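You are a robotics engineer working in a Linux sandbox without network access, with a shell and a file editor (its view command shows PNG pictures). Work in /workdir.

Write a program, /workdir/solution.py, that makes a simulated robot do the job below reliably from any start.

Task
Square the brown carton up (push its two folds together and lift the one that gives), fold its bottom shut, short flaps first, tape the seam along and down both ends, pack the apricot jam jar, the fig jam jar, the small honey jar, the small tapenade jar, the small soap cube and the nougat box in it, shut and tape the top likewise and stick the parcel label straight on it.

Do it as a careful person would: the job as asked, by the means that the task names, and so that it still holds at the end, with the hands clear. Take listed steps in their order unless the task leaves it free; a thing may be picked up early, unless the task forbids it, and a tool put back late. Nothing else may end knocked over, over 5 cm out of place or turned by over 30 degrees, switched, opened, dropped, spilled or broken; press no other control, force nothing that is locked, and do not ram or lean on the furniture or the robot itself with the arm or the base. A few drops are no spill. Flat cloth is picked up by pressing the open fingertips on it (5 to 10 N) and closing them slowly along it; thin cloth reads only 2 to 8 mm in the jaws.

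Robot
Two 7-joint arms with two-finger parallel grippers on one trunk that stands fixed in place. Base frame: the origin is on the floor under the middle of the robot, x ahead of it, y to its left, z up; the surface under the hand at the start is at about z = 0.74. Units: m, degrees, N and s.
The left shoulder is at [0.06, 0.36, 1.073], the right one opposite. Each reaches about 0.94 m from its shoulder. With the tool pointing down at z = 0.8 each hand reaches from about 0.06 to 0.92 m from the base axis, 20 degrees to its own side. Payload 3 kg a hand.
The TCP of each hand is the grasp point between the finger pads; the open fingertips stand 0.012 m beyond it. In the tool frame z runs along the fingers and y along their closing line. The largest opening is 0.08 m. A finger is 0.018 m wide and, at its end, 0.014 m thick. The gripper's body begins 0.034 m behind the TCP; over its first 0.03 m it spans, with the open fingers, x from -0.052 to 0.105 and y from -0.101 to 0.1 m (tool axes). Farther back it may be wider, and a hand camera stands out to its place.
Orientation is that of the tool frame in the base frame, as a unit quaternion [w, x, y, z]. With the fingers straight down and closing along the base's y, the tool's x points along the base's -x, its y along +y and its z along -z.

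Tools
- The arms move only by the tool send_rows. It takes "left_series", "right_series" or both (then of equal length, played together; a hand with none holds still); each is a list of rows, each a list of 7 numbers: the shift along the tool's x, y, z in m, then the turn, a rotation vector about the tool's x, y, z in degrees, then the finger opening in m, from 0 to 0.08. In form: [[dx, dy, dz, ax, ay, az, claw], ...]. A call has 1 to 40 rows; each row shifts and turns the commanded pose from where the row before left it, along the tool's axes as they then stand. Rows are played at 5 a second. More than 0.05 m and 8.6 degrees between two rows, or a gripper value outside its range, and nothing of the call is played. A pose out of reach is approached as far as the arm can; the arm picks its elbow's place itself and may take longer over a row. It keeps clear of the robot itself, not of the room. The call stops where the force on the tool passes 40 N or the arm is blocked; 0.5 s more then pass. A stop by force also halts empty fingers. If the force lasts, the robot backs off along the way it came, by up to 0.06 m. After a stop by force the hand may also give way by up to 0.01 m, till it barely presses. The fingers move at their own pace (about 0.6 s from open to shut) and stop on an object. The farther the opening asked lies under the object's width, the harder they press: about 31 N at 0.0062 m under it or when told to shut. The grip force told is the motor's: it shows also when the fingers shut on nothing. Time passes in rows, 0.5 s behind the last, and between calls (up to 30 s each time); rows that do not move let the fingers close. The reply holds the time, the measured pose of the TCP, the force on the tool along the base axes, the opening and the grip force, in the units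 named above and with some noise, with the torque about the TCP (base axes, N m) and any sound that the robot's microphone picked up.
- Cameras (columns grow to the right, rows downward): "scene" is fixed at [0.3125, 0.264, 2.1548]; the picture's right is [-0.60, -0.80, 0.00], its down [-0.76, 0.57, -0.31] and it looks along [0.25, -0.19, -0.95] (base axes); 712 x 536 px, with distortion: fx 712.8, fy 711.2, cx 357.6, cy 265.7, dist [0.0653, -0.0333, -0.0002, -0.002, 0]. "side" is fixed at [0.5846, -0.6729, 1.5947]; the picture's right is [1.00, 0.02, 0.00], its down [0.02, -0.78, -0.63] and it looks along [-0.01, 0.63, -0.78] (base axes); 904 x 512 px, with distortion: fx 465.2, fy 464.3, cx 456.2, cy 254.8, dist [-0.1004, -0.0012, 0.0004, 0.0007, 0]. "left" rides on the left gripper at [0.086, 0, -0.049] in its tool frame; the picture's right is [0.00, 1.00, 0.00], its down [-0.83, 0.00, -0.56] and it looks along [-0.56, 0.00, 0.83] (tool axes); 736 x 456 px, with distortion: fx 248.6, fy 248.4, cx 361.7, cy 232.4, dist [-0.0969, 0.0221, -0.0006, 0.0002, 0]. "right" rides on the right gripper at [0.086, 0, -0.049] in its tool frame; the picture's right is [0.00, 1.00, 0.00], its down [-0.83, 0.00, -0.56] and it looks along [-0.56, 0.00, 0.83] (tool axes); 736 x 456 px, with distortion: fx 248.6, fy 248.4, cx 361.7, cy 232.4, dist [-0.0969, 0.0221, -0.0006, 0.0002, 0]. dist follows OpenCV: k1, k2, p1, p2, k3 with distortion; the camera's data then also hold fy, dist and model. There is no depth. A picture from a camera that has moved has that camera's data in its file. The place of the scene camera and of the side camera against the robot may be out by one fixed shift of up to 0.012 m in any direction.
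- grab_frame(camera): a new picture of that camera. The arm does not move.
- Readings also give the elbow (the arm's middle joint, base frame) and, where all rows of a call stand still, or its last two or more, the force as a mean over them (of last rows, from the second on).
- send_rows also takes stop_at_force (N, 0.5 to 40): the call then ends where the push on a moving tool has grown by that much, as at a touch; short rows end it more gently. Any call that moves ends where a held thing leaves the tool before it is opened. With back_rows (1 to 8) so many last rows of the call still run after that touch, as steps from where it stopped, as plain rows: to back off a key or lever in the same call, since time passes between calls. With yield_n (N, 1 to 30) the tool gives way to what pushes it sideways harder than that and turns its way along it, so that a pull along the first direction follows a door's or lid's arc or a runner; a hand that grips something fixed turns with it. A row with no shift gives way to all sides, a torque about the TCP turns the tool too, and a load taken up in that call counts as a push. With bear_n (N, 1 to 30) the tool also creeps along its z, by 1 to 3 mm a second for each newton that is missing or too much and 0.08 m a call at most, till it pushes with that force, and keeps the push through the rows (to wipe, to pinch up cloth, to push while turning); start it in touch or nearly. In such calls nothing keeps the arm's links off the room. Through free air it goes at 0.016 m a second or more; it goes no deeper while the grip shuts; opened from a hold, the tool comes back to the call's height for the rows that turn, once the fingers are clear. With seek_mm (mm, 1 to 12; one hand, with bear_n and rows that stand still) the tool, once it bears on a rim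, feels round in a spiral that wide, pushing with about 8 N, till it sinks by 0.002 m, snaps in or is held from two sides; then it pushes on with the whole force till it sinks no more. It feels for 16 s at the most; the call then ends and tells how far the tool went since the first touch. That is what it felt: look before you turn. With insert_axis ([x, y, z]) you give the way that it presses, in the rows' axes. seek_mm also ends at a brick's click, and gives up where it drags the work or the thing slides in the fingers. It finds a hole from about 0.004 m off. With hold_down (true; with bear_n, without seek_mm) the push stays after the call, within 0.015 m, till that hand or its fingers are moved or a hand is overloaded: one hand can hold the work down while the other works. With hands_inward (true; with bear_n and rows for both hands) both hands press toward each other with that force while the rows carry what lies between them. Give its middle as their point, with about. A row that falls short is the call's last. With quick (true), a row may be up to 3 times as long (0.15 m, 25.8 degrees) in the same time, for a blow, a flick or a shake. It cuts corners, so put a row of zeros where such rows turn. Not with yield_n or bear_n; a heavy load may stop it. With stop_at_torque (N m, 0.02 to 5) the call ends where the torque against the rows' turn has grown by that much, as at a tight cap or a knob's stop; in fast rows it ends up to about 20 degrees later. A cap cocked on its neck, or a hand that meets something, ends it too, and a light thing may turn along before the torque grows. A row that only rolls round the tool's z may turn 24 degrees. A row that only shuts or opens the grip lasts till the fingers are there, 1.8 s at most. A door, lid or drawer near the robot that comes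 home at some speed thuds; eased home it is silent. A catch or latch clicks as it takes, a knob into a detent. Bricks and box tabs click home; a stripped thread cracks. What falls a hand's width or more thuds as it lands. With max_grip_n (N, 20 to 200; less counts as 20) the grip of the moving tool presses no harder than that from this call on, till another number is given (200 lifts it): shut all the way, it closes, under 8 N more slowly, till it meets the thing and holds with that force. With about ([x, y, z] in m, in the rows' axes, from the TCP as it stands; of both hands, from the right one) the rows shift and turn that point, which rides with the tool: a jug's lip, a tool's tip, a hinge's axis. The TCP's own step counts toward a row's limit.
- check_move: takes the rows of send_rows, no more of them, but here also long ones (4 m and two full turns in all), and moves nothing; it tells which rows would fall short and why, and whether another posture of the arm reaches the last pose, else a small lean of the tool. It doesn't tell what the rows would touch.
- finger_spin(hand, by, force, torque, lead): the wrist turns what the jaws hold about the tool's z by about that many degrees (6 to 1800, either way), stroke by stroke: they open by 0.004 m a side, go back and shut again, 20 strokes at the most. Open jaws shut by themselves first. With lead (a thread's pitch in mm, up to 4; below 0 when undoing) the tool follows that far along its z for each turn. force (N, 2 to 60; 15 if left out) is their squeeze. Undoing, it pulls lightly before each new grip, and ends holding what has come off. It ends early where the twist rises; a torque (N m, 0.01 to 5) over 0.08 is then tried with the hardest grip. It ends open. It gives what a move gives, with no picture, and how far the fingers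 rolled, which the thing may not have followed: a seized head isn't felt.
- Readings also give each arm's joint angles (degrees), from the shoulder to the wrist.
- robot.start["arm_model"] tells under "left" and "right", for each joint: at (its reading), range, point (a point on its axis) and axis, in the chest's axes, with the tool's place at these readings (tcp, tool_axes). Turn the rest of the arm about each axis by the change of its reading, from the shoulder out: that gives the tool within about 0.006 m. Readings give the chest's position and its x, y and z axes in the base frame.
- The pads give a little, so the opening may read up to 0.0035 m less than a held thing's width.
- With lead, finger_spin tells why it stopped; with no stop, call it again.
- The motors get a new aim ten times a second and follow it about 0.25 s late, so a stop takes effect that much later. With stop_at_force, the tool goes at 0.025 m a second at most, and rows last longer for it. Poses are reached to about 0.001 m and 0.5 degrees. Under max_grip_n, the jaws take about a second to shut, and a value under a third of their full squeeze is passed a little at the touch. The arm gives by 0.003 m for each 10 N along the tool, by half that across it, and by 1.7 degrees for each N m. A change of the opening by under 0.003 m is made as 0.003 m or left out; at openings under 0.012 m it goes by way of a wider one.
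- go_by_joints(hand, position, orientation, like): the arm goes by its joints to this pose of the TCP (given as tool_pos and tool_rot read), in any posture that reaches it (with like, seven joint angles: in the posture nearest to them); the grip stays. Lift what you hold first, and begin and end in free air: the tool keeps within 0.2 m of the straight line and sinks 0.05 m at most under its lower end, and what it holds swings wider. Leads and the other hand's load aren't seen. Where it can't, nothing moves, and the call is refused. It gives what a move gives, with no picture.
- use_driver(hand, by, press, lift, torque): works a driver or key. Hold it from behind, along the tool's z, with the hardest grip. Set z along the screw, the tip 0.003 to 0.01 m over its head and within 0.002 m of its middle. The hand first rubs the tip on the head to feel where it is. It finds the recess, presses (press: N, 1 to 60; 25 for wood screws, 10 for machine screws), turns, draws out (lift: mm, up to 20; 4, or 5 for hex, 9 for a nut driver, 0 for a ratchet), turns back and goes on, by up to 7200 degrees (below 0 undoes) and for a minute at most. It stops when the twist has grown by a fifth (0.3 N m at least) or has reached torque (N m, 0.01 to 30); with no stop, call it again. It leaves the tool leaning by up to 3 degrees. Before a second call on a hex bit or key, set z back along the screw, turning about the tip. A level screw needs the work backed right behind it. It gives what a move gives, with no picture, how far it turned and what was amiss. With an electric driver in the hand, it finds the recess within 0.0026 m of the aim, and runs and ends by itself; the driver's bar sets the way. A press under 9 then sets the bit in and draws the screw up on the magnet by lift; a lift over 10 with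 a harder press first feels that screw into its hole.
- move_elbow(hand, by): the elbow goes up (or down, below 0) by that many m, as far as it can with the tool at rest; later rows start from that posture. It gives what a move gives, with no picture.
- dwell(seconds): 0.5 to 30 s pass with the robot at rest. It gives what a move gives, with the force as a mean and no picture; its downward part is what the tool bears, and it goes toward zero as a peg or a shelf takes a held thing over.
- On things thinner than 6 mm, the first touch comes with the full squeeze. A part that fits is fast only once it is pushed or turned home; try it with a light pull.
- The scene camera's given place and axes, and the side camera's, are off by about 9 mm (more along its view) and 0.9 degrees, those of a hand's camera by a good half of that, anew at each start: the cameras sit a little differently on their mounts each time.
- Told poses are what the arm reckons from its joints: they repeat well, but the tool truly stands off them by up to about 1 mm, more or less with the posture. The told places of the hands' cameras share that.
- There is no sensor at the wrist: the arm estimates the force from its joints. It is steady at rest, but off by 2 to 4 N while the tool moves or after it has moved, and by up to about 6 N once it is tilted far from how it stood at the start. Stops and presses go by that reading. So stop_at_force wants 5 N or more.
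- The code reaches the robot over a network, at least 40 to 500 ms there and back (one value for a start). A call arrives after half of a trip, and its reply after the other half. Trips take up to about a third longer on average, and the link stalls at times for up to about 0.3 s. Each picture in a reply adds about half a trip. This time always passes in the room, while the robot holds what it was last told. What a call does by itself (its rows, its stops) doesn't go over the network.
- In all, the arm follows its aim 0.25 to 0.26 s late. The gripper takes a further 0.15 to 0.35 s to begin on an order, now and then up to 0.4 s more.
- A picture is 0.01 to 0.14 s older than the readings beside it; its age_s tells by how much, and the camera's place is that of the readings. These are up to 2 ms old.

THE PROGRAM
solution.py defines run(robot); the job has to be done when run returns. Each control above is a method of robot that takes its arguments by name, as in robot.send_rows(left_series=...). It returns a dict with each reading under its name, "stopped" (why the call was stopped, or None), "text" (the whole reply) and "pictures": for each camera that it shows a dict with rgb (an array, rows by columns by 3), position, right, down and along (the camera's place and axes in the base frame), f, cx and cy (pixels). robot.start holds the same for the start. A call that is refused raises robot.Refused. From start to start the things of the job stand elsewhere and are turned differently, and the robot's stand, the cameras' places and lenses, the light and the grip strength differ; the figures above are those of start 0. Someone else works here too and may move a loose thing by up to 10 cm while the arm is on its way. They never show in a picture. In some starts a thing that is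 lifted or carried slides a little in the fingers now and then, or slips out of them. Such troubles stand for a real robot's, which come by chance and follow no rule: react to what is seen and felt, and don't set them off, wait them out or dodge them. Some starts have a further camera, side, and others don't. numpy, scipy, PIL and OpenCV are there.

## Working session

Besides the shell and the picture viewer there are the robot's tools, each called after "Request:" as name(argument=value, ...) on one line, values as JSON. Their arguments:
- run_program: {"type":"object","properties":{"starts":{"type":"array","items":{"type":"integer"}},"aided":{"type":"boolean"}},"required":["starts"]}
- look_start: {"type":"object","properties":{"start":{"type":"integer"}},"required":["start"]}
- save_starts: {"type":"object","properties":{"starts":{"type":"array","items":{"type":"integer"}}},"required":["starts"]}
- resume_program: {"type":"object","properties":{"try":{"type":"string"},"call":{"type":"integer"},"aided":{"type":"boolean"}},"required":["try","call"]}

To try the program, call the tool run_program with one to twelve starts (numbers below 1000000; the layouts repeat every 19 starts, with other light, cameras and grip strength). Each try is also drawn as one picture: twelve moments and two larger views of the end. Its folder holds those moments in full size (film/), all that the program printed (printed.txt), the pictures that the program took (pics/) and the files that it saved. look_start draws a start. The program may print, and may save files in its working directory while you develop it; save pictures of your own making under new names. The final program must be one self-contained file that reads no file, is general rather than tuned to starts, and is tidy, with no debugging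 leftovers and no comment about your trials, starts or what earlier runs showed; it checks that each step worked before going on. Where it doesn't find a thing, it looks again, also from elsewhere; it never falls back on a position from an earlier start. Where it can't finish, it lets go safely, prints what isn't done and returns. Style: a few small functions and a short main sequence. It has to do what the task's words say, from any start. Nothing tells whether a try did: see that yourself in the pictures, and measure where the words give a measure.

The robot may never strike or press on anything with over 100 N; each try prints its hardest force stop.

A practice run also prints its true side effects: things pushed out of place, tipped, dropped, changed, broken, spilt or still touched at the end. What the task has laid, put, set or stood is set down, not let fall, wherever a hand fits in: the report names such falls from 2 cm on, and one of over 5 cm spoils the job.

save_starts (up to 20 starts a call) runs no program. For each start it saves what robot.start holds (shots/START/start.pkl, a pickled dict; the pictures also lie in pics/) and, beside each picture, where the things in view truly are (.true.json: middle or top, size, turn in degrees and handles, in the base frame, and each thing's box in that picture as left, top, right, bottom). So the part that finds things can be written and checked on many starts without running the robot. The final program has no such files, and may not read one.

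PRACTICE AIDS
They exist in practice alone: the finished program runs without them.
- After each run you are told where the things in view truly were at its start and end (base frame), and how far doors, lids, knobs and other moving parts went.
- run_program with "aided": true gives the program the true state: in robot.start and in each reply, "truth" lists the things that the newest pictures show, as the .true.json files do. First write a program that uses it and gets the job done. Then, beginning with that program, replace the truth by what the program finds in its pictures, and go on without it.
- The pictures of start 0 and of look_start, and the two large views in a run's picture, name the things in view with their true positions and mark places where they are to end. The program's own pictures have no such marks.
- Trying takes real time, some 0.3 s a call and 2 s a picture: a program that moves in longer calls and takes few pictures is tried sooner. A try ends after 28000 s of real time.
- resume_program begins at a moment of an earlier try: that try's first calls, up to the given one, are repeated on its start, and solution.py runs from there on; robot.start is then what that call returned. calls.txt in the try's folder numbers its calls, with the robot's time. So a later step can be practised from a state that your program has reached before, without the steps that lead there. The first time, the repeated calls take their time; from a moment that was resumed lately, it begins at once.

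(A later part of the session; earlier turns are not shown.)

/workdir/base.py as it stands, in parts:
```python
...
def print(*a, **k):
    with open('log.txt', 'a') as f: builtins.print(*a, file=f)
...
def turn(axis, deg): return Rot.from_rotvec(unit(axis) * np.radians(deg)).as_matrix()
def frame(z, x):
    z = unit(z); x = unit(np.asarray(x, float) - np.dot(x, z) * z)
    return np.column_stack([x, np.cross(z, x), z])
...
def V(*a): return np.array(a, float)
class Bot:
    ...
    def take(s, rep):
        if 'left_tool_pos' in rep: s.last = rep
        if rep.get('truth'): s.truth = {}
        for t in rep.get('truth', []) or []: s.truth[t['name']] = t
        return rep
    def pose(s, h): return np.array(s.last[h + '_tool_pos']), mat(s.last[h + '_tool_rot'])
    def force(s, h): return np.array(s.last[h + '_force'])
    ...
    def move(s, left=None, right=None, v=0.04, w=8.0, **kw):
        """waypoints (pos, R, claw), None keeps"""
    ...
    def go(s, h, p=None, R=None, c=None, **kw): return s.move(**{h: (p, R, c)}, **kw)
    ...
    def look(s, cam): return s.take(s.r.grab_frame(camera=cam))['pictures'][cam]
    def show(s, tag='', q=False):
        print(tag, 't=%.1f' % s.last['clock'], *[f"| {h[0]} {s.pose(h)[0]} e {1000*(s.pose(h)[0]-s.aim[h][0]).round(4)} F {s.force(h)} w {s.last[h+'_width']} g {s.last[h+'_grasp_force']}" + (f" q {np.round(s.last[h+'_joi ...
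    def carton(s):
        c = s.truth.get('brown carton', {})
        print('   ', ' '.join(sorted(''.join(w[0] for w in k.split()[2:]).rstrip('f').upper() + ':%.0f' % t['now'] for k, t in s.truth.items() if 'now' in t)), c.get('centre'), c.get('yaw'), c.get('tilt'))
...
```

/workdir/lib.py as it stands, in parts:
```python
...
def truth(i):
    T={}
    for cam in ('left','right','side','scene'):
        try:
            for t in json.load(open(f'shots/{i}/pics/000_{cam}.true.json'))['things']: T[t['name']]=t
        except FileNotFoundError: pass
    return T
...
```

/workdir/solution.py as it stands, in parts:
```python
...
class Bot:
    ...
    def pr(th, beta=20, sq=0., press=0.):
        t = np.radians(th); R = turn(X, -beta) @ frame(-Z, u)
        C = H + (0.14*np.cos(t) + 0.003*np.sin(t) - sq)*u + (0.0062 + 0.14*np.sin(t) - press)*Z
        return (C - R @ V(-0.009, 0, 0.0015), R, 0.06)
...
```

```bash
cd /workdir; cat > e.py <<'E'
def run(robot):
    b = Bot(robot)
    c = V(0.579,0.154,0.74); u = V(0,-1,0)
    Lf = c - 0.1*u; Rf = c + 0.24*u
    first = True
    for aL, aR, zl, zr in [(0,0,.02,0),(0,0,.015,.015),(-15,-20,.015,.015),(-15,-20,.02,0),(0,-20,.02,0),(0,-20,.015,.015),(-15,0,.02,0),(0,0,.04,0),(-15,-20,.05,0),(0,0,0,.015),(-15,-20,0,0.02),(-8,-8,.03,0.01)]:
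        RL = turn(X, -aL) @ frame(-Z, -u); RR = turn(X, aR) @ frame(-Z, u)
        def tip(R, p):
            q = p - R @ V(-0.009, 0, 0.012)
            low = min((q + R @ V(x, 0, 0.012))[2] for x in (-0.009, 0.009))
            return q + Z*(p[2]-low)
        er = 0.009*np.tan(np.radians(max(0,-aR))); el = 0.005*np.tan(np.radians(max(0,-aL)))
        pl = lambda d, z=0: tip(RL, Lf + (d-el)*u + (0.0008+z)*Z); pr = lambda d, z=0: tip(RR, Rf + (er-d)*u + (0.0008+z)*Z)
        if first: b.move(left=(pl(-0.012, 0.1), RL, 0.06), right=(pr(-0.012, 0.1), RR, 0.06))
        b.move(left=(pl(-0.02,0.003), RL, 0.06), right=(pr(-0.02,0.003), RR, 0.06), v=0.02)
        if first: b.look('scene')
        first = False
        b.move(left=(pl(-0.005),), right=(pr(-0.005),), v=0.004)
        b.move(left=(pl(0.003),), right=(pr(0.003),), v=0.003)
        d = (0.34 - np.sqrt(0.34**2 - (zl-zr)**2))/2
        b.move(left=(pl(0.003+d, zl),), right=(pr(0.003+d, zr),), v=0.004)
        out = []
        for sq in np.arange(0.004, 0.0175, 0.0012):
            r = b.move(left=(pl(sq+d, zl),), right=(pr(sq+d, zr),), v=0.003)
            th = 180-b.truth.get('brown carton back wall', {}).get('now', 999)
            out.append('%.1f/%.0f' % (th, b.force('left')[1]))
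            if th > 5 or b.force('left')[1] > 29: break
        print(aL, aR, zl, zr, out)
        b.move(left=(pl(0.002+d, zl),), right=(pr(0.002+d, zr),), v=0.004)
        b.move(left=(pl(0.001),), right=(pr(0.001),), v=0.004)
        b.move(left=(pl(-0.02,0.003),), right=(pr(-0.02,0.003),), v=0.004)
        b.move(right=[(pr(-0.02,0.04),),(pr(0.05,0.04),),(pr(0.05,0.004),),(),(pr(0.05,0.04),),(pr(-0.02,0.04),)], v=0.02)
E
cat base.py e.py > solution.py
```

```text
(no output)
```

Request:
run_program(starts=[13], aided=true)

```text
start 13: the program ran to its end; ended at 267 s after 208 calls; force stops 1, the hardest at 40 N; side effects: pc carton left is still touched; picture: runs/010_start13/film.png
truly, at the start (base frame, m): brown carton middle [0.579, 0.154, 0.741], turned -90.0 degrees; apricot jam jar middle [0.694, 0.478, 0.774], turned -47.0 degrees; brown carton inside top [0.537, 0.154, 0.813], turned -90.0 degrees; fig jam jar middle [0.75, 0.419, 0.774], turned -47.0 degrees; small honey jar middle [0.756, 0.537, 0.774], turned -47.0 degrees; small tapenade jar middle [0.812, 0.477, 0.774], turned -47.0 degrees; small soap cube middle [0.632, 0.42, 0.767], turned -47.0 degrees; nougat box middle [0.688, 0.36, 0.765], turned -47.0 degrees; parcel label middle [0.64, -0.364, 0.815], turned -76.0 degrees; brown carton back top flap middle [0.663, 0.015, 0.75], turned to 0.0 degrees (shut 90.0, open 0.0); brown carton back wall middle [0.58, 0.014, 0.75], turned to 178.0 degrees (shut 90.0, open 0.0); goods tray middle [0.722, 0.449, 0.748], turned -47.0 degrees; green tape gun middle [0.619, -0.202, 0.769], turned -2.0 degrees; brown carton back bottom flap middle [0.497, 0.013, 0.75], turned to 0.0 degrees (shut 90.0, open 0.0);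 brown carton front top flap middle [0.662, 0.155, 0.741], turned to 0.0 degrees (shut 90.0, open 0.0); brown carton left bottom flap middle [0.499, 0.183, 0.747], turned to 0.0 degrees (shut 90.0, open 0.0)
truly, at the end (base frame, m): brown carton middle [0.58, 0.19, 0.741], turned -89.0 degrees; apricot jam jar middle [0.694, 0.478, 0.774], turned -47.0 degrees; brown carton inside top [0.538, 0.19, 0.813], turned -89.0 degrees; fig jam jar middle [0.75, 0.419, 0.774], turned -47.0 degrees; small honey jar middle [0.756, 0.537, 0.774], turned -47.0 degrees; small tapenade jar middle [0.812, 0.477, 0.774], turned -47.0 degrees; small soap cube middle [0.632, 0.42, 0.767], turned -47.0 degrees; nougat box middle [0.688, 0.36, 0.765], turned -47.0 degrees; parcel label middle [0.64, -0.364, 0.815], turned -76.0 degrees; brown carton left wall middle [0.58, 0.22, 0.747], turned to 2.0 degrees (shut 90.0, open 0.0); brown carton left top flap middle [0.66, 0.221, 0.747], turned to 0.0 degrees (shut 90.0, open 0.0); brown carton left bottom flap middle [0.501, 0.219, 0.747], turned to 0.0 degrees (shut 90.0, open 0.0); green tape gun middle [0.619, -0.202, 0.769], turned -2.0 degrees; brown carton front top flap middle [0.663, 0.191, 0.742], turned to 0.2 degrees (shut 90.0, open 0.0); brown carton front bottom flap middle [0.498, 0.189, 0.742], turned to 0.1 degrees (shut 90.0, open 0.0); brown carton right wall middle [0.582, 0.02, 0.744], turned to 2.0 degrees (shut 90.0, open 0.0)
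truly, parts that move: brown carton back top flap turns from 90 (shut) to 0 (open) degrees: 0 at the start, 0 to 0 on the way, 0 at the end; brown carton back wall turns from 90 (shut) to 0 (open) degrees: 178 at the start, 168.6 to 178 on the way, 178 at the end; brown carton back bottom flap turns from 90 (shut) to 0 (open) degrees: 0 at the start, 0 to 0 on the way, 0 at the end; brown carton front top flap turns from 90 (shut) to 0 (open) degrees: 0 at the start, 0 to 0.2 on the way, 0.2 at the end; brown carton left bottom flap turns from 90 (shut) to 0 (open) degrees: 0 at the start, 0 to 0 on the way, 0 at the end; brown carton left wall turns from 90 (shut) to 0 (open) degrees: 2 at the start, 2 to 11.4 on the way, 2 at the end; brown carton left top flap turns from 90 (shut) to 0 (open) degrees: 0 at the start, 0 to 0 on the way, 0 at the end; brown carton front bottom flap turns from 90 (shut) to 0 (open) degrees: 0 at the start, 0 to 0.1 on the way, 0.1 at the end
```

```bash
cd /workdir; ./L
```

```text
runs/010_start13
0 0 0.02 0 ['2.0/7', '2.0/9', '2.0/12', '2.0/14', '7.3/18']
0 0 0.015 0.015 ['2.0/7', '2.0/10', '2.0/12', '11.4/14']
-15 -20 0.015 0.015 ['2.0/7', '2.0/10', '2.0/12', '2.0/15', '2.0/16', '2.0/19', '2.0/22', '2.0/23', '2.0/25', '2.0/28', '2.0/30']
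-15 -20 0.02 0 ['2.0/8', '2.0/10', '2.0/12', '2.0/14', '2.0/17', '2.0/20', '2.0/22', '2.0/24', '2.0/27', '2.0/30']
0 -20 0.02 0 ['2.0/7', '2.0/9', '2.0/11', '2.0/14', '2.0/16', '2.0/19', '6.8/23']
0 -20 0.015 0.015 ['2.0/7', '2.0/9', '2.0/12', '2.0/14', '2.0/17', '9.9/18']
-15 0 0.02 0 ['2.0/6', '2.0/9', '2.0/10', '2.0/13', '2.0/17', '2.0/19', '5.9/21']
STOPPED stopped in row 3 (left hand): the force on the tool passed its limit at 40 N (the readings
0 0 0.04 0 ['2.0/0', '2.0/1', '2.0/1', '2.0/1', '2.0/1', '2.0/1', '2.0/2', '2.0/1', '2.0/2', '2.0/2', '2.0/2', '2.0/1']
-15 -20 0.05 0 ['2.0/0', '2.0/1', '2.0/1', '2.0/2', '2.0/1', '2.0/1', '2.0/1', '2.0/0', '2.0/1', '2.0/1', '2.0/1', '2.0/1']
0 0 0 0.015 ['2.0/6', '2.0/8', '2.0/6', '2.0/7', '2.0/8', '2.0/6', '2.0/8', '2.0/6', '2.0/8', '2.0/8', '2.0/6', '2.0/8']
-15 -20 0 0.02 ['2.0/6', '2.0/8', '2.0/6', '2.0/8', '2.0/7', '2.0/7', '2.0/8', '2.0/7', '2.0/8', '2.0/8', '2.0/7', '2.0/8']
-8 -8 0.03 0.01 ['2.0/0', '2.0/1', '2.0/2', '2.0/2', '2.0/2', '2.0/2', '2.0/3', '2.0/2', '2.0/2', '2.0/2', '2.0/2', '2.0/2']
```

```bash
cd /workdir; cat > L <<'E'
#!/bin/bash
R=$(ls -d runs/* | tail -1); echo $R $(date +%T); cat $(find $R -name log.txt) | sed -e 's/[BFLR][BT]:-\?0 //g' -e 's/ 0\./ ./g;s/-0\./-./g;s/\[0\./[./g;s/  */ /g' | cut -c1-${1:-220}
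E
python3 - <<'E'
s=open('base.py').read()
a=s.index("    def show("); e=s.index("    def carton")
s=s[:a]+'''    def show(s, tag='', q=False, hands='lr'):
        f = lambda v, k=1: ','.join('%.0f' % x for x in np.asarray(v)*k)
        print(tag, *[f"|{h[0]} {f(s.pose(h)[0],1000)} e {f(s.pose(h)[0]-s.aim[h][0],1000)} F {f(s.force(h))}" + (f" w {1000*s.last[h+'_width']:.1f} g {s.last[h+'_grasp_force']:.0f}" if s.last[h+'_grasp_force']>3 else '') + (f" q {f(s.last[h+'_joint angles'])}" if q else '') for h in ('left', 'right') if h[0] in hands], '|', s.state())
    def state(s):
        c = s.truth.get('brown carton', {})
        a = {''.join(w[0] for w in k.split()[2:4]).upper(): t['now'] for k, t in s.truth.items() if 'now' in t}
        w = [180-v if k=='BW' else v for k,v in a.items() if k[1]=='W']
        return ('th %.0f ' % w[0] if w else '') + ' '.join('%s:%.0f' % kv for kv in sorted(a.items()) if kv[0][1]!='W' and abs(kv[1])>0.7) + f" {c.get('centre')} {c.get('yaw')} {c.get('tilt')}"
'''+s[e:]
open('base.py','w').write(s)
E
cat > sq.py <<'E'
def square(b, c, tops):
    u = V(0,-1,0)
    Lf = c - 0.1*u; H = c + 0.1*u
    def pl(d, z=0., a=0.):
        R = turn(X, -a) @ frame(-Z, -u)
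        return (Lf + d*u + (0.0012+z+0.018*np.sin(np.radians(a)))*Z - R @ V(-0.009, 0, 0.012), R, 0.06)
    def pr(th, beta=20, sq=0., press=0., z=0.):
        t = np.radians(th); R = turn(X, -beta) @ frame(-Z, u)
        C = H + (0.14*np.cos(t) + 0.003*np.sin(t) - sq)*u + (0.0068 + 0.14*np.sin(t) - press + z)*Z
        return (C - R @ V(-0.009, 0, 0.0015), R, 0.06)
    b.move(left=pl(-0.012,0.1), right=pr(2,0,-0.015,z=0.1))
    b.move(left=pl(-0.012), right=pr(2,0,-0.015), v=0.02); b.look('scene')
    b.move(left=[pl(0.003),pl(0.003,0.02),pl(0.009,0.02)], right=[pr(2,0,0.003),pr(2,0,0.003,z=0.02),pr(2,0,0.009,z=0.02)], v=0.003); b.show('air')
    b.move(left=pl(0.006), right=pr(20,0,0.006), v=0.005); b.show(20)
    for th in (30,45):
        b.move(left=pl(0.004), right=pr(th,th-20,0.004), v=0.008); b.show(th)
    sh = 0.08*u; H += sh; Lf += sh
    b.move(left=pl(0.004,0,15), right=pr(45,25,0.004), v=0.01); b.show('shift')
    for th in (55,65,75,85,95,102):
        t = np.radians(th); back = max(0, 0.0273 - 0.0655/np.tan(t))
        b.move(left=pl(0.003-back,0,15), right=pr(th, min(40,25+(th-45)/40*15), 0.003, min(1,(th-50)/35)*0.009), v=0.008); b.show(th)
    b.look('side')
    b.go('left', b.aim['left'][0] - 0.03*u + 0.02*Z, v=0.01); b.go('left', b.aim['left'][0] - 0.15*u + 0.2*Z); b.show()
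    th0 = 105
    for top in tops:
        for th in range(th0, top+1, 5):
            b.move(right=pr(th, 40, 0.002, 0.009 - 0.006*max(0,(th-100)/50)), v=0.012)
            if th%20==10 or th==top: b.show(th, hands='r')
        b.look('side')
        for th in list(range(top-10, 75, -10)):
            b.move(right=pr(th, 40, 0.0, 0.003), v=0.008); b.show(th, hands='r')
    b.go('right', b.aim['right'][0]+0.03*u+0.05*Z, v=0.005); b.look('scene'); b.show()
E
cat > e.py <<'E'
def run(robot):
    b = Bot(robot)
    square(b, V(0.579,0.154,0.74), (150,))
    b.take(robot.dwell(seconds=30)); b.show()
E
cat base.py sq.py e.py > solution.py
```

```text
(no output)
```

Request:
run_program(starts=[13], aided=true)

```text
start 13: the program ran to its end; ended at 80 s after 38 calls; force stops 1, the hardest at 43 N; side effects: none; picture: runs/011_start13/film.png
truly, at the start (base frame, m): brown carton middle [0.579, 0.154, 0.741], turned -90.0 degrees; apricot jam jar middle [0.694, 0.478, 0.774], turned -47.0 degrees; brown carton inside top [0.537, 0.154, 0.813], turned -90.0 degrees; fig jam jar middle [0.75, 0.419, 0.774], turned -47.0 degrees; small honey jar middle [0.756, 0.537, 0.774], turned -47.0 degrees; small tapenade jar middle [0.812, 0.477, 0.774], turned -47.0 degrees; small soap cube middle [0.632, 0.42, 0.767], turned -47.0 degrees; nougat box middle [0.688, 0.36, 0.765], turned -47.0 degrees; parcel label middle [0.64, -0.364, 0.815], turned -76.0 degrees; brown carton back top flap middle [0.663, 0.015, 0.75], turned to 0.0 degrees (shut 90.0, open 0.0); brown carton back wall middle [0.58, 0.014, 0.75], turned to 178.0 degrees (shut 90.0, open 0.0); goods tray middle [0.722, 0.449, 0.748], turned -47.0 degrees; green tape gun middle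 [0.619, -0.202, 0.769], turned -2.0 degrees; brown carton back bottom flap middle [0.497, 0.013, 0.75], turned to 0.0 degrees (shut 90.0, open 0.0); brown carton front top flap middle [0.662, 0.155, 0.741], turned to 0.0 degrees (shut 90.0, open 0.0); brown carton left bottom flap middle [0.499, 0.183, 0.747], turned to 0.0 degrees (shut 90.0, open 0.0)
truly, at the end (base frame, m): brown carton middle [0.579, 0.09, 0.741], turned -91.0 degrees; apricot jam jar middle [0.694, 0.478, 0.774], turned -47.0 degrees; brown carton inside top [0.537, 0.091, 0.813], turned -91.0 degrees; fig jam jar middle [0.75, 0.419, 0.774], turned -47.0 degrees; small honey jar middle [0.756, 0.537, 0.774], turned -47.0 degrees; small tapenade jar middle [0.812, 0.477, 0.774], turned -47.0 degrees; small soap cube middle [0.632, 0.42, 0.767], turned -47.0 degrees; nougat box middle [0.688, 0.36, 0.765], turned -47.0 degrees; parcel label middle [0.64, -0.364, 0.815], turned -76.0 degrees; brown carton right wall middle [0.576, -0.012, 0.813], turned to 89.4 degrees (shut 90.0, open 0.0); brown carton right top flap middle [0.656, -0.014, 0.813], turned to -0.0 degrees (shut 90.0, open 0.0); brown carton right bottom flap middle [0.497, -0.01, 0.813], turned to -0.0 degrees (shut 90.0, open 0.0); brown carton back wall middle [0.579, 0.089, 0.885], turned to 90.6 degrees (shut 90.0, open 0.0); brown carton back top flap middle [0.662, 0.087, 0.885], turned to 0.0 degrees (shut 90.0, open 0.0); brown carton back bottom flap middle [0.496, 0.091, 0.885], turned to 0.0 degrees (shut 90.0, open 0.0); green tape gun middle [0.619, -0.202, 0.769], turned -2.0 degrees
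truly, parts that move: brown carton back top flap turns from 90 (shut) to 0 (open) degrees: 0 at the start, 0 to 0 on the way, 0 at the end; brown carton back wall turns from 90 (shut) to 0 (open) degrees: 178 at the start, 45 to 178 on the way, 90.6 at the end; brown carton back bottom flap turns from 90 (shut) to 0 (open) degrees: 0 at the start, 0 to 0 on the way, 0 at the end; brown carton front top flap turns from 90 (shut) to 0 (open) degrees: 0 at the start, 0 to 0.2 on the way, 0.2 at the end; brown carton left bottom flap turns from 90 (shut) to 0 (open) degrees: 0 at the start, 0 to 0 on the way, 0 at the end; brown carton left wall turns from 90 (shut) to 0 (open) degrees: 2 at the start, 2 to 108.7 on the way, 108.7 at the end; brown carton left top flap turns from 90 (shut) to 0 (open) degrees: 0 at the start, 0 to 0 on the way, 0 at the end; brown carton right wall turns from 90 (shut) to 0 (open) degrees: 108.7 at the start, 89.4 to 135.1 on the way, 89.4 at the end
```

```bash
cd /workdir; ./L
```

```text
runs/011_start13 07:38:06
air |l 580,262,774 e 1,8,1 F -1,16,-1 |r 580,-92,772 e 1,-6,-1 F -0,-14,-0 | th 16 [.58, .154, .752] -90.0 6
20 |l 580,261,754 e 1,4,1 F -0,11,1 |r 580,-86,797 e 1,-4,1 F -0,-9,1 | th 23 [.579, .153, .741] -90.0 0
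30 |l 580,261,754 e 1,2,1 F 0,5,-0 |r 580,-76,820 e 1,-2,-0 F -0,-5,1 | th 32 [.579, .152, .741] -90.0 0
45 |l 579,261,753 e 0,2,0 F 0,4,-1 |r 579,-52,851 e -0,-1,0 F -1,-2,0 | th 48 [.579, .151, .741] -90.0 0
shift |l 580,183,756 e 1,1,1 F -1,5,-2 |r 579,-132,852 e -0,-1,1 F 0,-3,0 | th 50 [.579, .071, .744] -90.0 2
55 |l 579,183,756 e 0,-0,1 F 0,2,-1 |r 579,-114,866 e 0,-1,1 F -1,-2,-2 | th 59 [.579, .071, .744] -90.0 1
65 |l 580,184,756 e 1,1,1 F -0,3,-1 |r 579,-93,878 e 0,-1,2 F 2,-2,3 | th 68 [.579, .071, .743] -90.0 1
75 |l 580,194,758 e 1,1,3 F -2,4,3 |r 579,-71,885 e 0,-2,3 F -1,-5,8 | th 76 [.579, .072, .741] -90.0 0
85 |l 580,207,758 e 1,2,3 F 1,6,1 |r 580,-45,890 e 1,-1,5 F -2,-4,11 | th 86 [.579, .072, .741] -90.0 0
95 |l 581,219,757 e 2,3,2 F -2,9,1 |r 580,-20,889 e 1,-0,5 F 1,-2,10 | th 97 [.58, .071, .741] -90.0 0
102 |l 580,225,756 e 1,1,1 F -1,5,-2 |r 579,-3,884 e 0,-0,2 F -0,-2,3 | th 109 [.579, .062, .743] -90.0 1
 |l 579,404,976 e 0,0,1 F -0,-1,-2 |r 579,-3,882 e -0,0,1 F 1,2,0 | th 109 [.579, .062, .741] -90.0 0
110 |r 578,15,878 e -0,-0,0 F -0,2,-0 | th 114 [.579, .069, .741] -90.0 0
130 |r 578,58,856 e -0,-0,1 F 0,2,1 | th 128 [.581, .083, .741] -90.0 0
STOPPED stopped in row 1 (right hand): the force on the tool passed its limit at 43 N (the reading
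150 |r 584,90,842 e 0,0,0 F -2,4,4 | th 135 [.585, .11, .741] -91.0 0
140 |r 579,75,843 e 0,1,2 F 2,6,5 | th 135 [.58, .096, .741] -91.0 0
130 |r 579,55,858 e 0,-1,-0 F 1,4,-1 | th 127 [.579, .09, .741] -91.0 0
120 |r 579,35,872 e 0,-0,-0 F 0,2,-0 | th 116 [.579, .09, .741] -91.0 0
110 |r 579,12,882 e 0,-1,-0 F -0,2,0 | th 105 [.579, .09, .741] -91.0 0
100 |r 579,-11,888 e 0,-1,-0 F -0,2,-2 | th 94 [.579, .09, .741] -91.0 0
90 |r 579,-35,891 e 0,-0,-0 F 2,3,0 | th 89 [.579, .09, .741] -91.0 0
80 |r 579,-60,890 e 0,-0,1 F 0,3,-2 | th 89 [.579, .09, .741] -91.0 0
 |l 579,403,976 e 0,-1,1 F -0,-0,-3 |r 579,-89,940 e 0,0,1 F -1,1,0 | th 89 [.579, .09, .741] -91.0 0
 |l 579,403,976 e 0,-1,1 F -0,0,-2 |r 579,-89,940 e 0,0,1 F -2,1,0 | th 89 [.579, .09, .741] -91.0 0
```

```bash
cd /workdir; ls; cat base.py; cat sq.py; cat e.py; cat L
```

```text
L
base.py
crop.py
e.py
kin.py
lib.py
mont.py
pics
runs
shots
solution.py
sq.py
start0
v
import numpy as np, cv2, json, pickle
from scipy.spatial.transform import Rotation as Rot
import builtins
def print(*a, **k):
    with open('log.txt', 'a') as f: builtins.print(*a, file=f)
np.set_printoptions(precision=4, suppress=True, linewidth=200)
X, Y, Z = np.eye(3)
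def unit(v):
    v = np.asarray(v, float); return v / np.linalg.norm(v)
def turn(axis, deg): return Rot.from_rotvec(unit(axis) * np.radians(deg)).as_matrix()
def frame(z, x):
    z = unit(z); x = unit(np.asarray(x, float) - np.dot(x, z) * z)
    return np.column_stack([x, np.cross(z, x), z])
def down(yaw=0): return turn(Z, yaw) @ np.diag([-1., 1, -1])
def quat(R):
    q = Rot.from_matrix(R).as_quat(); return [float(q[3]), float(q[0]), float(q[1]), float(q[2])]
def mat(q): return Rot.from_quat([q[1], q[2], q[3], q[0]]).as_matrix()
def V(*a): return np.array(a, float)
class Bot:
    def __init__(s, robot):
        s.r = robot; s.last = robot.start; s.aim = {}; s.claw = {}; s.truth = {}
        s.take(robot.start)
        for h in ('left', 'right'):
            s.sync(h); s.claw[h] = s.last[h + '_width'] if s.last[h+'_grasp_force']<5 else 0.0
            s.claw[h]=min(0.08,max(0,s.claw[h]))
    def take(s, rep):
        if 'left_tool_pos' in rep: s.last = rep
        if rep.get('truth'): s.truth = {}
        for t in rep.get('truth', []) or []: s.truth[t['name']] = t
        return rep
    def pose(s, h): return np.array(s.last[h + '_tool_pos']), mat(s.last[h + '_tool_rot'])
    def force(s, h): return np.array(s.last[h + '_force'])
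    def sync(s, h): s.aim[h] = s.pose(h)
    def move(s, left=None, right=None, v=0.04, w=8.0, **kw):
        """waypoints (pos, R, claw), None keeps"""
        plan = {h: p for h, p in (('left', left), ('right', right)) if p is not None}
        plan = {h: (p if isinstance(p, list) else [p]) for h, p in plan.items()}
        rows = {h: [] for h in plan}
        cur = {h: (*s.aim[h], s.claw[h]) for h in plan}
        for k in range(max(map(len, plan.values()))):
            seg = {}; n = 1
            for h in plan:
                p0, R0, c0 = cur[h]
                wp = tuple(plan[h][k]) if k < len(plan[h]) else ()
                p1, R1, c1 = (wp + (None,) * 3)[:3]
                p1 = p0 if p1 is None else np.asarray(p1, float); R1 = R0 if R1 is None else R1; c1 = c0 if c1 is None else c1
                rv = Rot.from_matrix(R0.T @ R1).as_rotvec()
                n = max(n, int(np.ceil(np.linalg.norm(p1 - p0) / v - 1e-6)), int(np.ceil(np.degrees(np.linalg.norm(rv)) / w - 1e-6)))
                seg[h] = (p0, R0, p1, rv, c1); cur[h] = (p1, R1, c1)
            for h, (p0, R0, p1, rv, c1) in seg.items():
                for i in range(n):
                    Ri = R0 @ Rot.from_rotvec(rv * i / n).as_matrix()
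                    rows[h].append([*map(float, Ri.T @ (p1 - p0) / n), *map(float, np.degrees(rv) / n), float(c1)])
        N = len(next(iter(rows.values())))
        for a in range(0, N, 40):
            rep = s.take(s.r.send_rows(**{h + '_series': rows[h][a:a + 40] for h in rows}, **kw))
            if rep['stopped']: break
        for h in plan:
            s.aim[h] = cur[h][:2]; s.claw[h] = cur[h][2]
            if rep['stopped'] or 'bear_n' in kw or 'yield_n' in kw: s.sync(h)
        notes = [l for l in rep['text'].split('\n') if ': [' not in l and '_width' not in l and '_grasp' not in l and not l.startswith('clock') and not l.startswith('stop')]
        if notes: print('NOTE', notes)
        if rep['stopped']: print('STOPPED', rep['stopped'][:90])
        return rep
    def go(s, h, p=None, R=None, c=None, **kw): return s.move(**{h: (p, R, c)}, **kw)
    def joints(s, h, p, R, like=None):
        kw = {} if like is None else {'like': [float(a) for a in like]}
        rep = s.take(s.r.go_by_joints(hand=h, position=[float(a) for a in p], orientation=quat(R), **kw))
        s.sync(h); return rep
    def look(s, cam): return s.take(s.r.grab_frame(camera=cam))['pictures'][cam]
    def show(s, tag='', q=False, hands='lr'):
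        f = lambda v, k=1: ','.join('%.0f' % x for x in np.asarray(v)*k)
        print(tag, *[f"|{h[0]} {f(s.pose(h)[0],1000)} e {f(s.pose(h)[0]-s.aim[h][0],1000)} F {f(s.force(h))}" + (f" w {1000*s.last[h+'_width']:.1f} g {s.last[h+'_grasp_force']:.0f}" if s.last[h+'_grasp_force']>3 else '') + (f" q {f(s.last[h+'_joint angles'])}" if q else '') for h in ('left', 'right') if h[0] in hands], '|', s.state())
    def state(s):
        c = s.truth.get('brown carton', {})
        a = {''.join(w[0] for w in k.split()[2:4]).upper(): t['now'] for k, t in s.truth.items() if 'now' in t}
        w = [180-v if k=='BW' else v for k,v in a.items() if k[1]=='W']
        return ('th %.0f ' % w[0] if w else '') + ' '.join('%s:%.0f' % kv for kv in sorted(a.items()) if kv[0][1]!='W' and abs(kv[1])>0.7) + f" {c.get('centre')} {c.get('yaw')} {c.get('tilt')}"
    def carton(s):
        c = s.truth.get('brown carton', {})
        print('   ', ' '.join(sorted(''.join(w[0] for w in k.split()[2:]).rstrip('f').upper() + ':%.0f' % t['now'] for k, t in s.truth.items() if 'now' in t)), c.get('centre'), c.get('yaw'), c.get('tilt'))
def camat(R, eye):
    return np.asarray(eye, float) - R @ V(0.086, 0, -0.049)
def lookat(eye, tgt, dn):
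    al = unit(np.asarray(tgt) - eye); d = unit(dn - np.dot(dn, al) * al); r = np.cross(d, al)
    C = np.column_stack([r, d, al]); T = np.column_stack([V(0,1,0), unit(V(-.83,0,-.56)), unit(V(-.56,0,.83))])
    R = C @ T.T
    return camat(R, eye), R
def square(b, c, tops):
    u = V(0,-1,0)
    Lf = c - 0.1*u; H = c + 0.1*u
    def pl(d, z=0., a=0.):
        R = turn(X, -a) @ frame(-Z, -u)
        return (Lf + d*u + (0.0012+z+0.018*np.sin(np.radians(a)))*Z - R @ V(-0.009, 0, 0.012), R, 0.06)
    def pr(th, beta=20, sq=0., press=0., z=0.):
        t = np.radians(th); R = turn(X, -beta) @ frame(-Z, u)
        C = H + (0.14*np.cos(t) + 0.003*np.sin(t) - sq)*u + (0.0068 + 0.14*np.sin(t) - press + z)*Z
        return (C - R @ V(-0.009, 0, 0.0015), R, 0.06)
    b.move(left=pl(-0.012,0.1), right=pr(2,0,-0.015,z=0.1))
    b.move(left=pl(-0.012), right=pr(2,0,-0.015), v=0.02); b.look('scene')
    b.move(left=[pl(0.003),pl(0.003,0.02),pl(0.009,0.02)], right=[pr(2,0,0.003),pr(2,0,0.003,z=0.02),pr(2,0,0.009,z=0.02)], v=0.003); b.show('air')
    b.move(left=pl(0.006), right=pr(20,0,0.006), v=0.005); b.show(20)
    for th in (30,45):
        b.move(left=pl(0.004), right=pr(th,th-20,0.004), v=0.008); b.show(th)
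    sh = 0.08*u; H += sh; Lf += sh
    b.move(left=pl(0.004,0,15), right=pr(45,25,0.004), v=0.01); b.show('shift')
    for th in (55,65,75,85,95,102):
        t = np.radians(th); back = max(0, 0.0273 - 0.0655/np.tan(t))
        b.move(left=pl(0.003-back,0,15), right=pr(th, min(40,25+(th-45)/40*15), 0.003, min(1,(th-50)/35)*0.009), v=0.008); b.show(th)
    b.look('side')
    b.go('left', b.aim['left'][0] - 0.03*u + 0.02*Z, v=0.01); b.go('left', b.aim['left'][0] - 0.15*u + 0.2*Z); b.show()
    th0 = 105
    for top in tops:
        for th in range(th0, top+1, 5):
            b.move(right=pr(th, 40, 0.002, 0.009 - 0.006*max(0,(th-100)/50)), v=0.012)
            if th%20==10 or th==top: b.show(th, hands='r')
        b.look('side')
        for th in list(range(top-10, 75, -10)):
            b.move(right=pr(th, 40, 0.0, 0.003), v=0.008); b.show(th, hands='r')
    b.go('right', b.aim['right'][0]+0.03*u+0.05*Z, v=0.005); b.look('scene'); b.show()
def run(robot):
    b = Bot(robot)
    square(b, V(0.579,0.154,0.74), (150,))
    b.take(robot.dwell(seconds=30)); b.show()
#!/bin/bash
R=$(ls -d runs/* | tail -1); echo $R $(date +%T); cat $(find $R -name log.txt) | sed -e 's/[BFLR][BT]:-\?0 //g' -e 's/ 0\./ ./g;s/-0\./-./g;s/\[0\./[./g;s/  */ /g' | cut -c1-${1:-220}
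```

```bash
cd /workdir; cat lib.py; cat mont.py; cat crop.py; cat kin.py; ls runs; ls v | head -80
```

```text
import pickle, cv2, numpy as np, json
def proj(c,P):
    P=np.asarray(P,float); d=P-np.array(c['position'])
    z=d@np.array(c['along']); x=d@np.array(c['right'])/z; y=d@np.array(c['down'])/z
    k1,k2,p1,p2,k3=c.get('dist',[0]*5); r2=x*x+y*y; g=1+k1*r2+k2*r2*r2+k3*r2**3
    xd=x*g+2*p1*x*y+p2*(r2+2*x*x); yd=y*g+p1*(r2+2*y*y)+2*p2*x*y
    return np.stack([c['cx']+c['f']*xd,c['cy']+c.get('fy',c['f'])*yd],-1)
def ray(c,uv):
    K=np.array([[c['f'],0,c['cx']],[0,c.get('fy',c['f']),c['cy']],[0,0,1]])
    n=cv2.undistortPointsIter(np.array(uv,float).reshape(-1,1,2),K,np.array(c['dist'],float),None,None,(3,50,1e-9)).reshape(-1,2)
    return n[:,:1]*np.array(c['right'])+n[:,1:]*np.array(c['down'])+np.array(c['along'])
def onz(c,uv,z):
    r=ray(c,uv); p=np.array(c['position']); return p+r*((z-p[2])/r[:,2:])
def top(c,z,x0=0.3,x1=1.1,y0=-0.65,y1=0.65,s=0.002):
    xs=np.arange(x1,x0,-s); ys=np.arange(y1,y0,-s)
    X,Y=np.meshgrid(xs,ys,indexing='ij')
    uv=proj(c,np.stack([X,Y,X*0+z],-1)).astype(np.float32)
    return cv2.remap(c['rgb'],uv[...,0],uv[...,1],cv2.INTER_CUBIC)
def loadpic(p):
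    c=json.load(open(p.replace('.png','.json'))); c['rgb']=cv2.imread(p)[:,:,::-1].copy(); return c
def start(i): return pickle.load(open(f'shots/{i}/start.pkl','rb'))
def truth(i):
    T={}
    for cam in ('left','right','side','scene'):
        try:
            for t in json.load(open(f'shots/{i}/pics/000_{cam}.true.json'))['things']: T[t['name']]=t
        except FileNotFoundError: pass
    return T
def grid(ims,n):
    ims=list(ims)
    while len(ims)%n: ims.append(ims[0]*0)
    return np.vstack([np.hstack(ims[k:k+n]) for k in range(0,len(ims),n)])
def tri(obs):
    A=np.zeros((3,3));b=np.zeros(3)
    for c,uv in obs:
        r=ray(c,uv)[0]; r/=np.linalg.norm(r); M=np.eye(3)-np.outer(r,r); A+=M; b+=M@np.array(c['position'])
    p=np.linalg.solve(A,b); return p,[float(np.round(np.linalg.norm(proj(c,p)-uv),1)) for c,uv in obs]
np.set_printoptions(precision=4, suppress=True, linewidth=200)
import sys,glob
from lib import *
# usage: mont.py out ncols scale files...
out,n,sc=sys.argv[1],int(sys.argv[2]),float(sys.argv[3])
ims=[]
for f in sys.argv[4:]:
    im=cv2.imread(f); 
    ims.append((f,im))
h=int(456*sc); w=int(736*sc); o=[]
for f,im in ims:
    k=min(h/im.shape[0],w/im.shape[1]); im=cv2.resize(im,None,fx=k,fy=k,interpolation=cv2.INTER_AREA if k<1 else cv2.INTER_CUBIC)
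    c=np.zeros((h,w,3),np.uint8); c[:im.shape[0],:im.shape[1]]=im[:h,:w]
    cv2.putText(c,f.split('/')[-1][:-4],(5,18),0,0.6,(0,255,0),2); o.append(c)
cv2.imwrite(out,grid(o,n))
import sys
from lib import *
# crop.py out ncols size  file:u,v,r ...
out,n,S=sys.argv[1],int(sys.argv[2]),int(sys.argv[3]); o=[]
for a in sys.argv[4:]:
    f,q=a.split(':'); q=[float(x) for x in q.split(',')]
    c=loadpic(f)
    if len(q)==4:
        u,v=proj(c,q[:3]); r=q[3]*c['f']/np.dot(np.array(q[:3])-c['position'],c['along'])
    else: u,v,r=q
    k=S/2/r; M=np.array([[k,0,S/2-k*u],[0,k,S/2-k*v]])
    im=cv2.warpAffine(c['rgb'][:,:,::-1],M,(S,S),flags=cv2.INTER_CUBIC)
    im=(255*(im/255.)**0.7).astype(np.uint8)
    cv2.putText(im,f.split('/')[-1][:-4],(5,18),0,0.6,(0,255,0),2); o.append(im)
cv2.imwrite(out,grid(o,n))
import numpy as np, pickle
from base import *
_m = pickle.load(open('shots/0/start.pkl','rb'))['arm_model']
CH = V(0,0,1.073)
def _rod(a, t):
    K = np.array([[0,-a[2],a[1]],[a[2],0,-a[0]],[-a[1],a[0],0]]); return np.eye(3)+np.sin(t)*K+(1-np.cos(t))*K@K
def fk(h, q):
    m = _m[h]; R = np.eye(3); t = CH.copy(); ax=[]; pt=[]
    for i in range(7):
        a = unit(m['axis'][i]); p = np.array(m['point'][i]); ax.append(R@a); pt.append(R@p+t)
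        Ri = _rod(a, np.radians(q[i]-m['at'][i])); t = t + R@(p-Ri@p); R = R@Ri
    return R@np.array(m['tcp'])+t, R@np.array(m['tool_axes']).T, np.array(ax), np.array(pt)
def ik(h, p, R, q0, it=60, centre=0.05):
    lim = np.array(_m[h]['range']); q = np.array(q0, float); mid = lim.mean(1); half=(lim[:,1]-lim[:,0])/2
    for k in range(it):
        P, Q, ax, pt = fk(h, q)
        e = np.r_[p-P, 0.3*Rot.from_matrix(R@Q.T).as_rotvec()]
        J = np.vstack([np.cross(ax, P-pt).T, 0.3*ax.T])
        Ji = J.T@np.linalg.inv(J@J.T+1e-4*np.eye(6))
        s=(q-mid)/half
        dq = Ji@e + (np.eye(7)-Ji@J)@(-centre*(s**5*4+0.2*s))*(k<it-8)
        dq *= min(1, 0.3/np.abs(dq).max()); q = np.clip(q+np.degrees(dq), lim[:,0], lim[:,1])
    return q, np.linalg.norm(e)
def margin(h,q):
    lim = np.array(_m[h]['range']); return np.minimum(q-lim[:,0], lim[:,1]-q).min()
def postures(h,p,R,n=20):
    lim = np.array(_m[h]['range']); rng=np.random.default_rng(0); out=[]
    for i in range(n):
        q0=rng.uniform(lim[:,0],lim[:,1]); q0[:3]=rng.uniform(-50,50,3)
        q,e=ik(h,p,R,q0,150)
        if e<2e-3 and all(np.abs(q-o).max()>25 for o in out): out.append(q)
    for q in out: print(h, q.round(), 'margin %.0f'%margin(h,q), 'elbow', fk(h,q)[3][3].round(2))
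    return out
002_start0
003_start0
004_start13
005_start13
006_start13
007_start13
008_start13
009_start13
010_start13
011_start13
a.png
b.png
m0.png
m12.png
m18.png
m6.png
```

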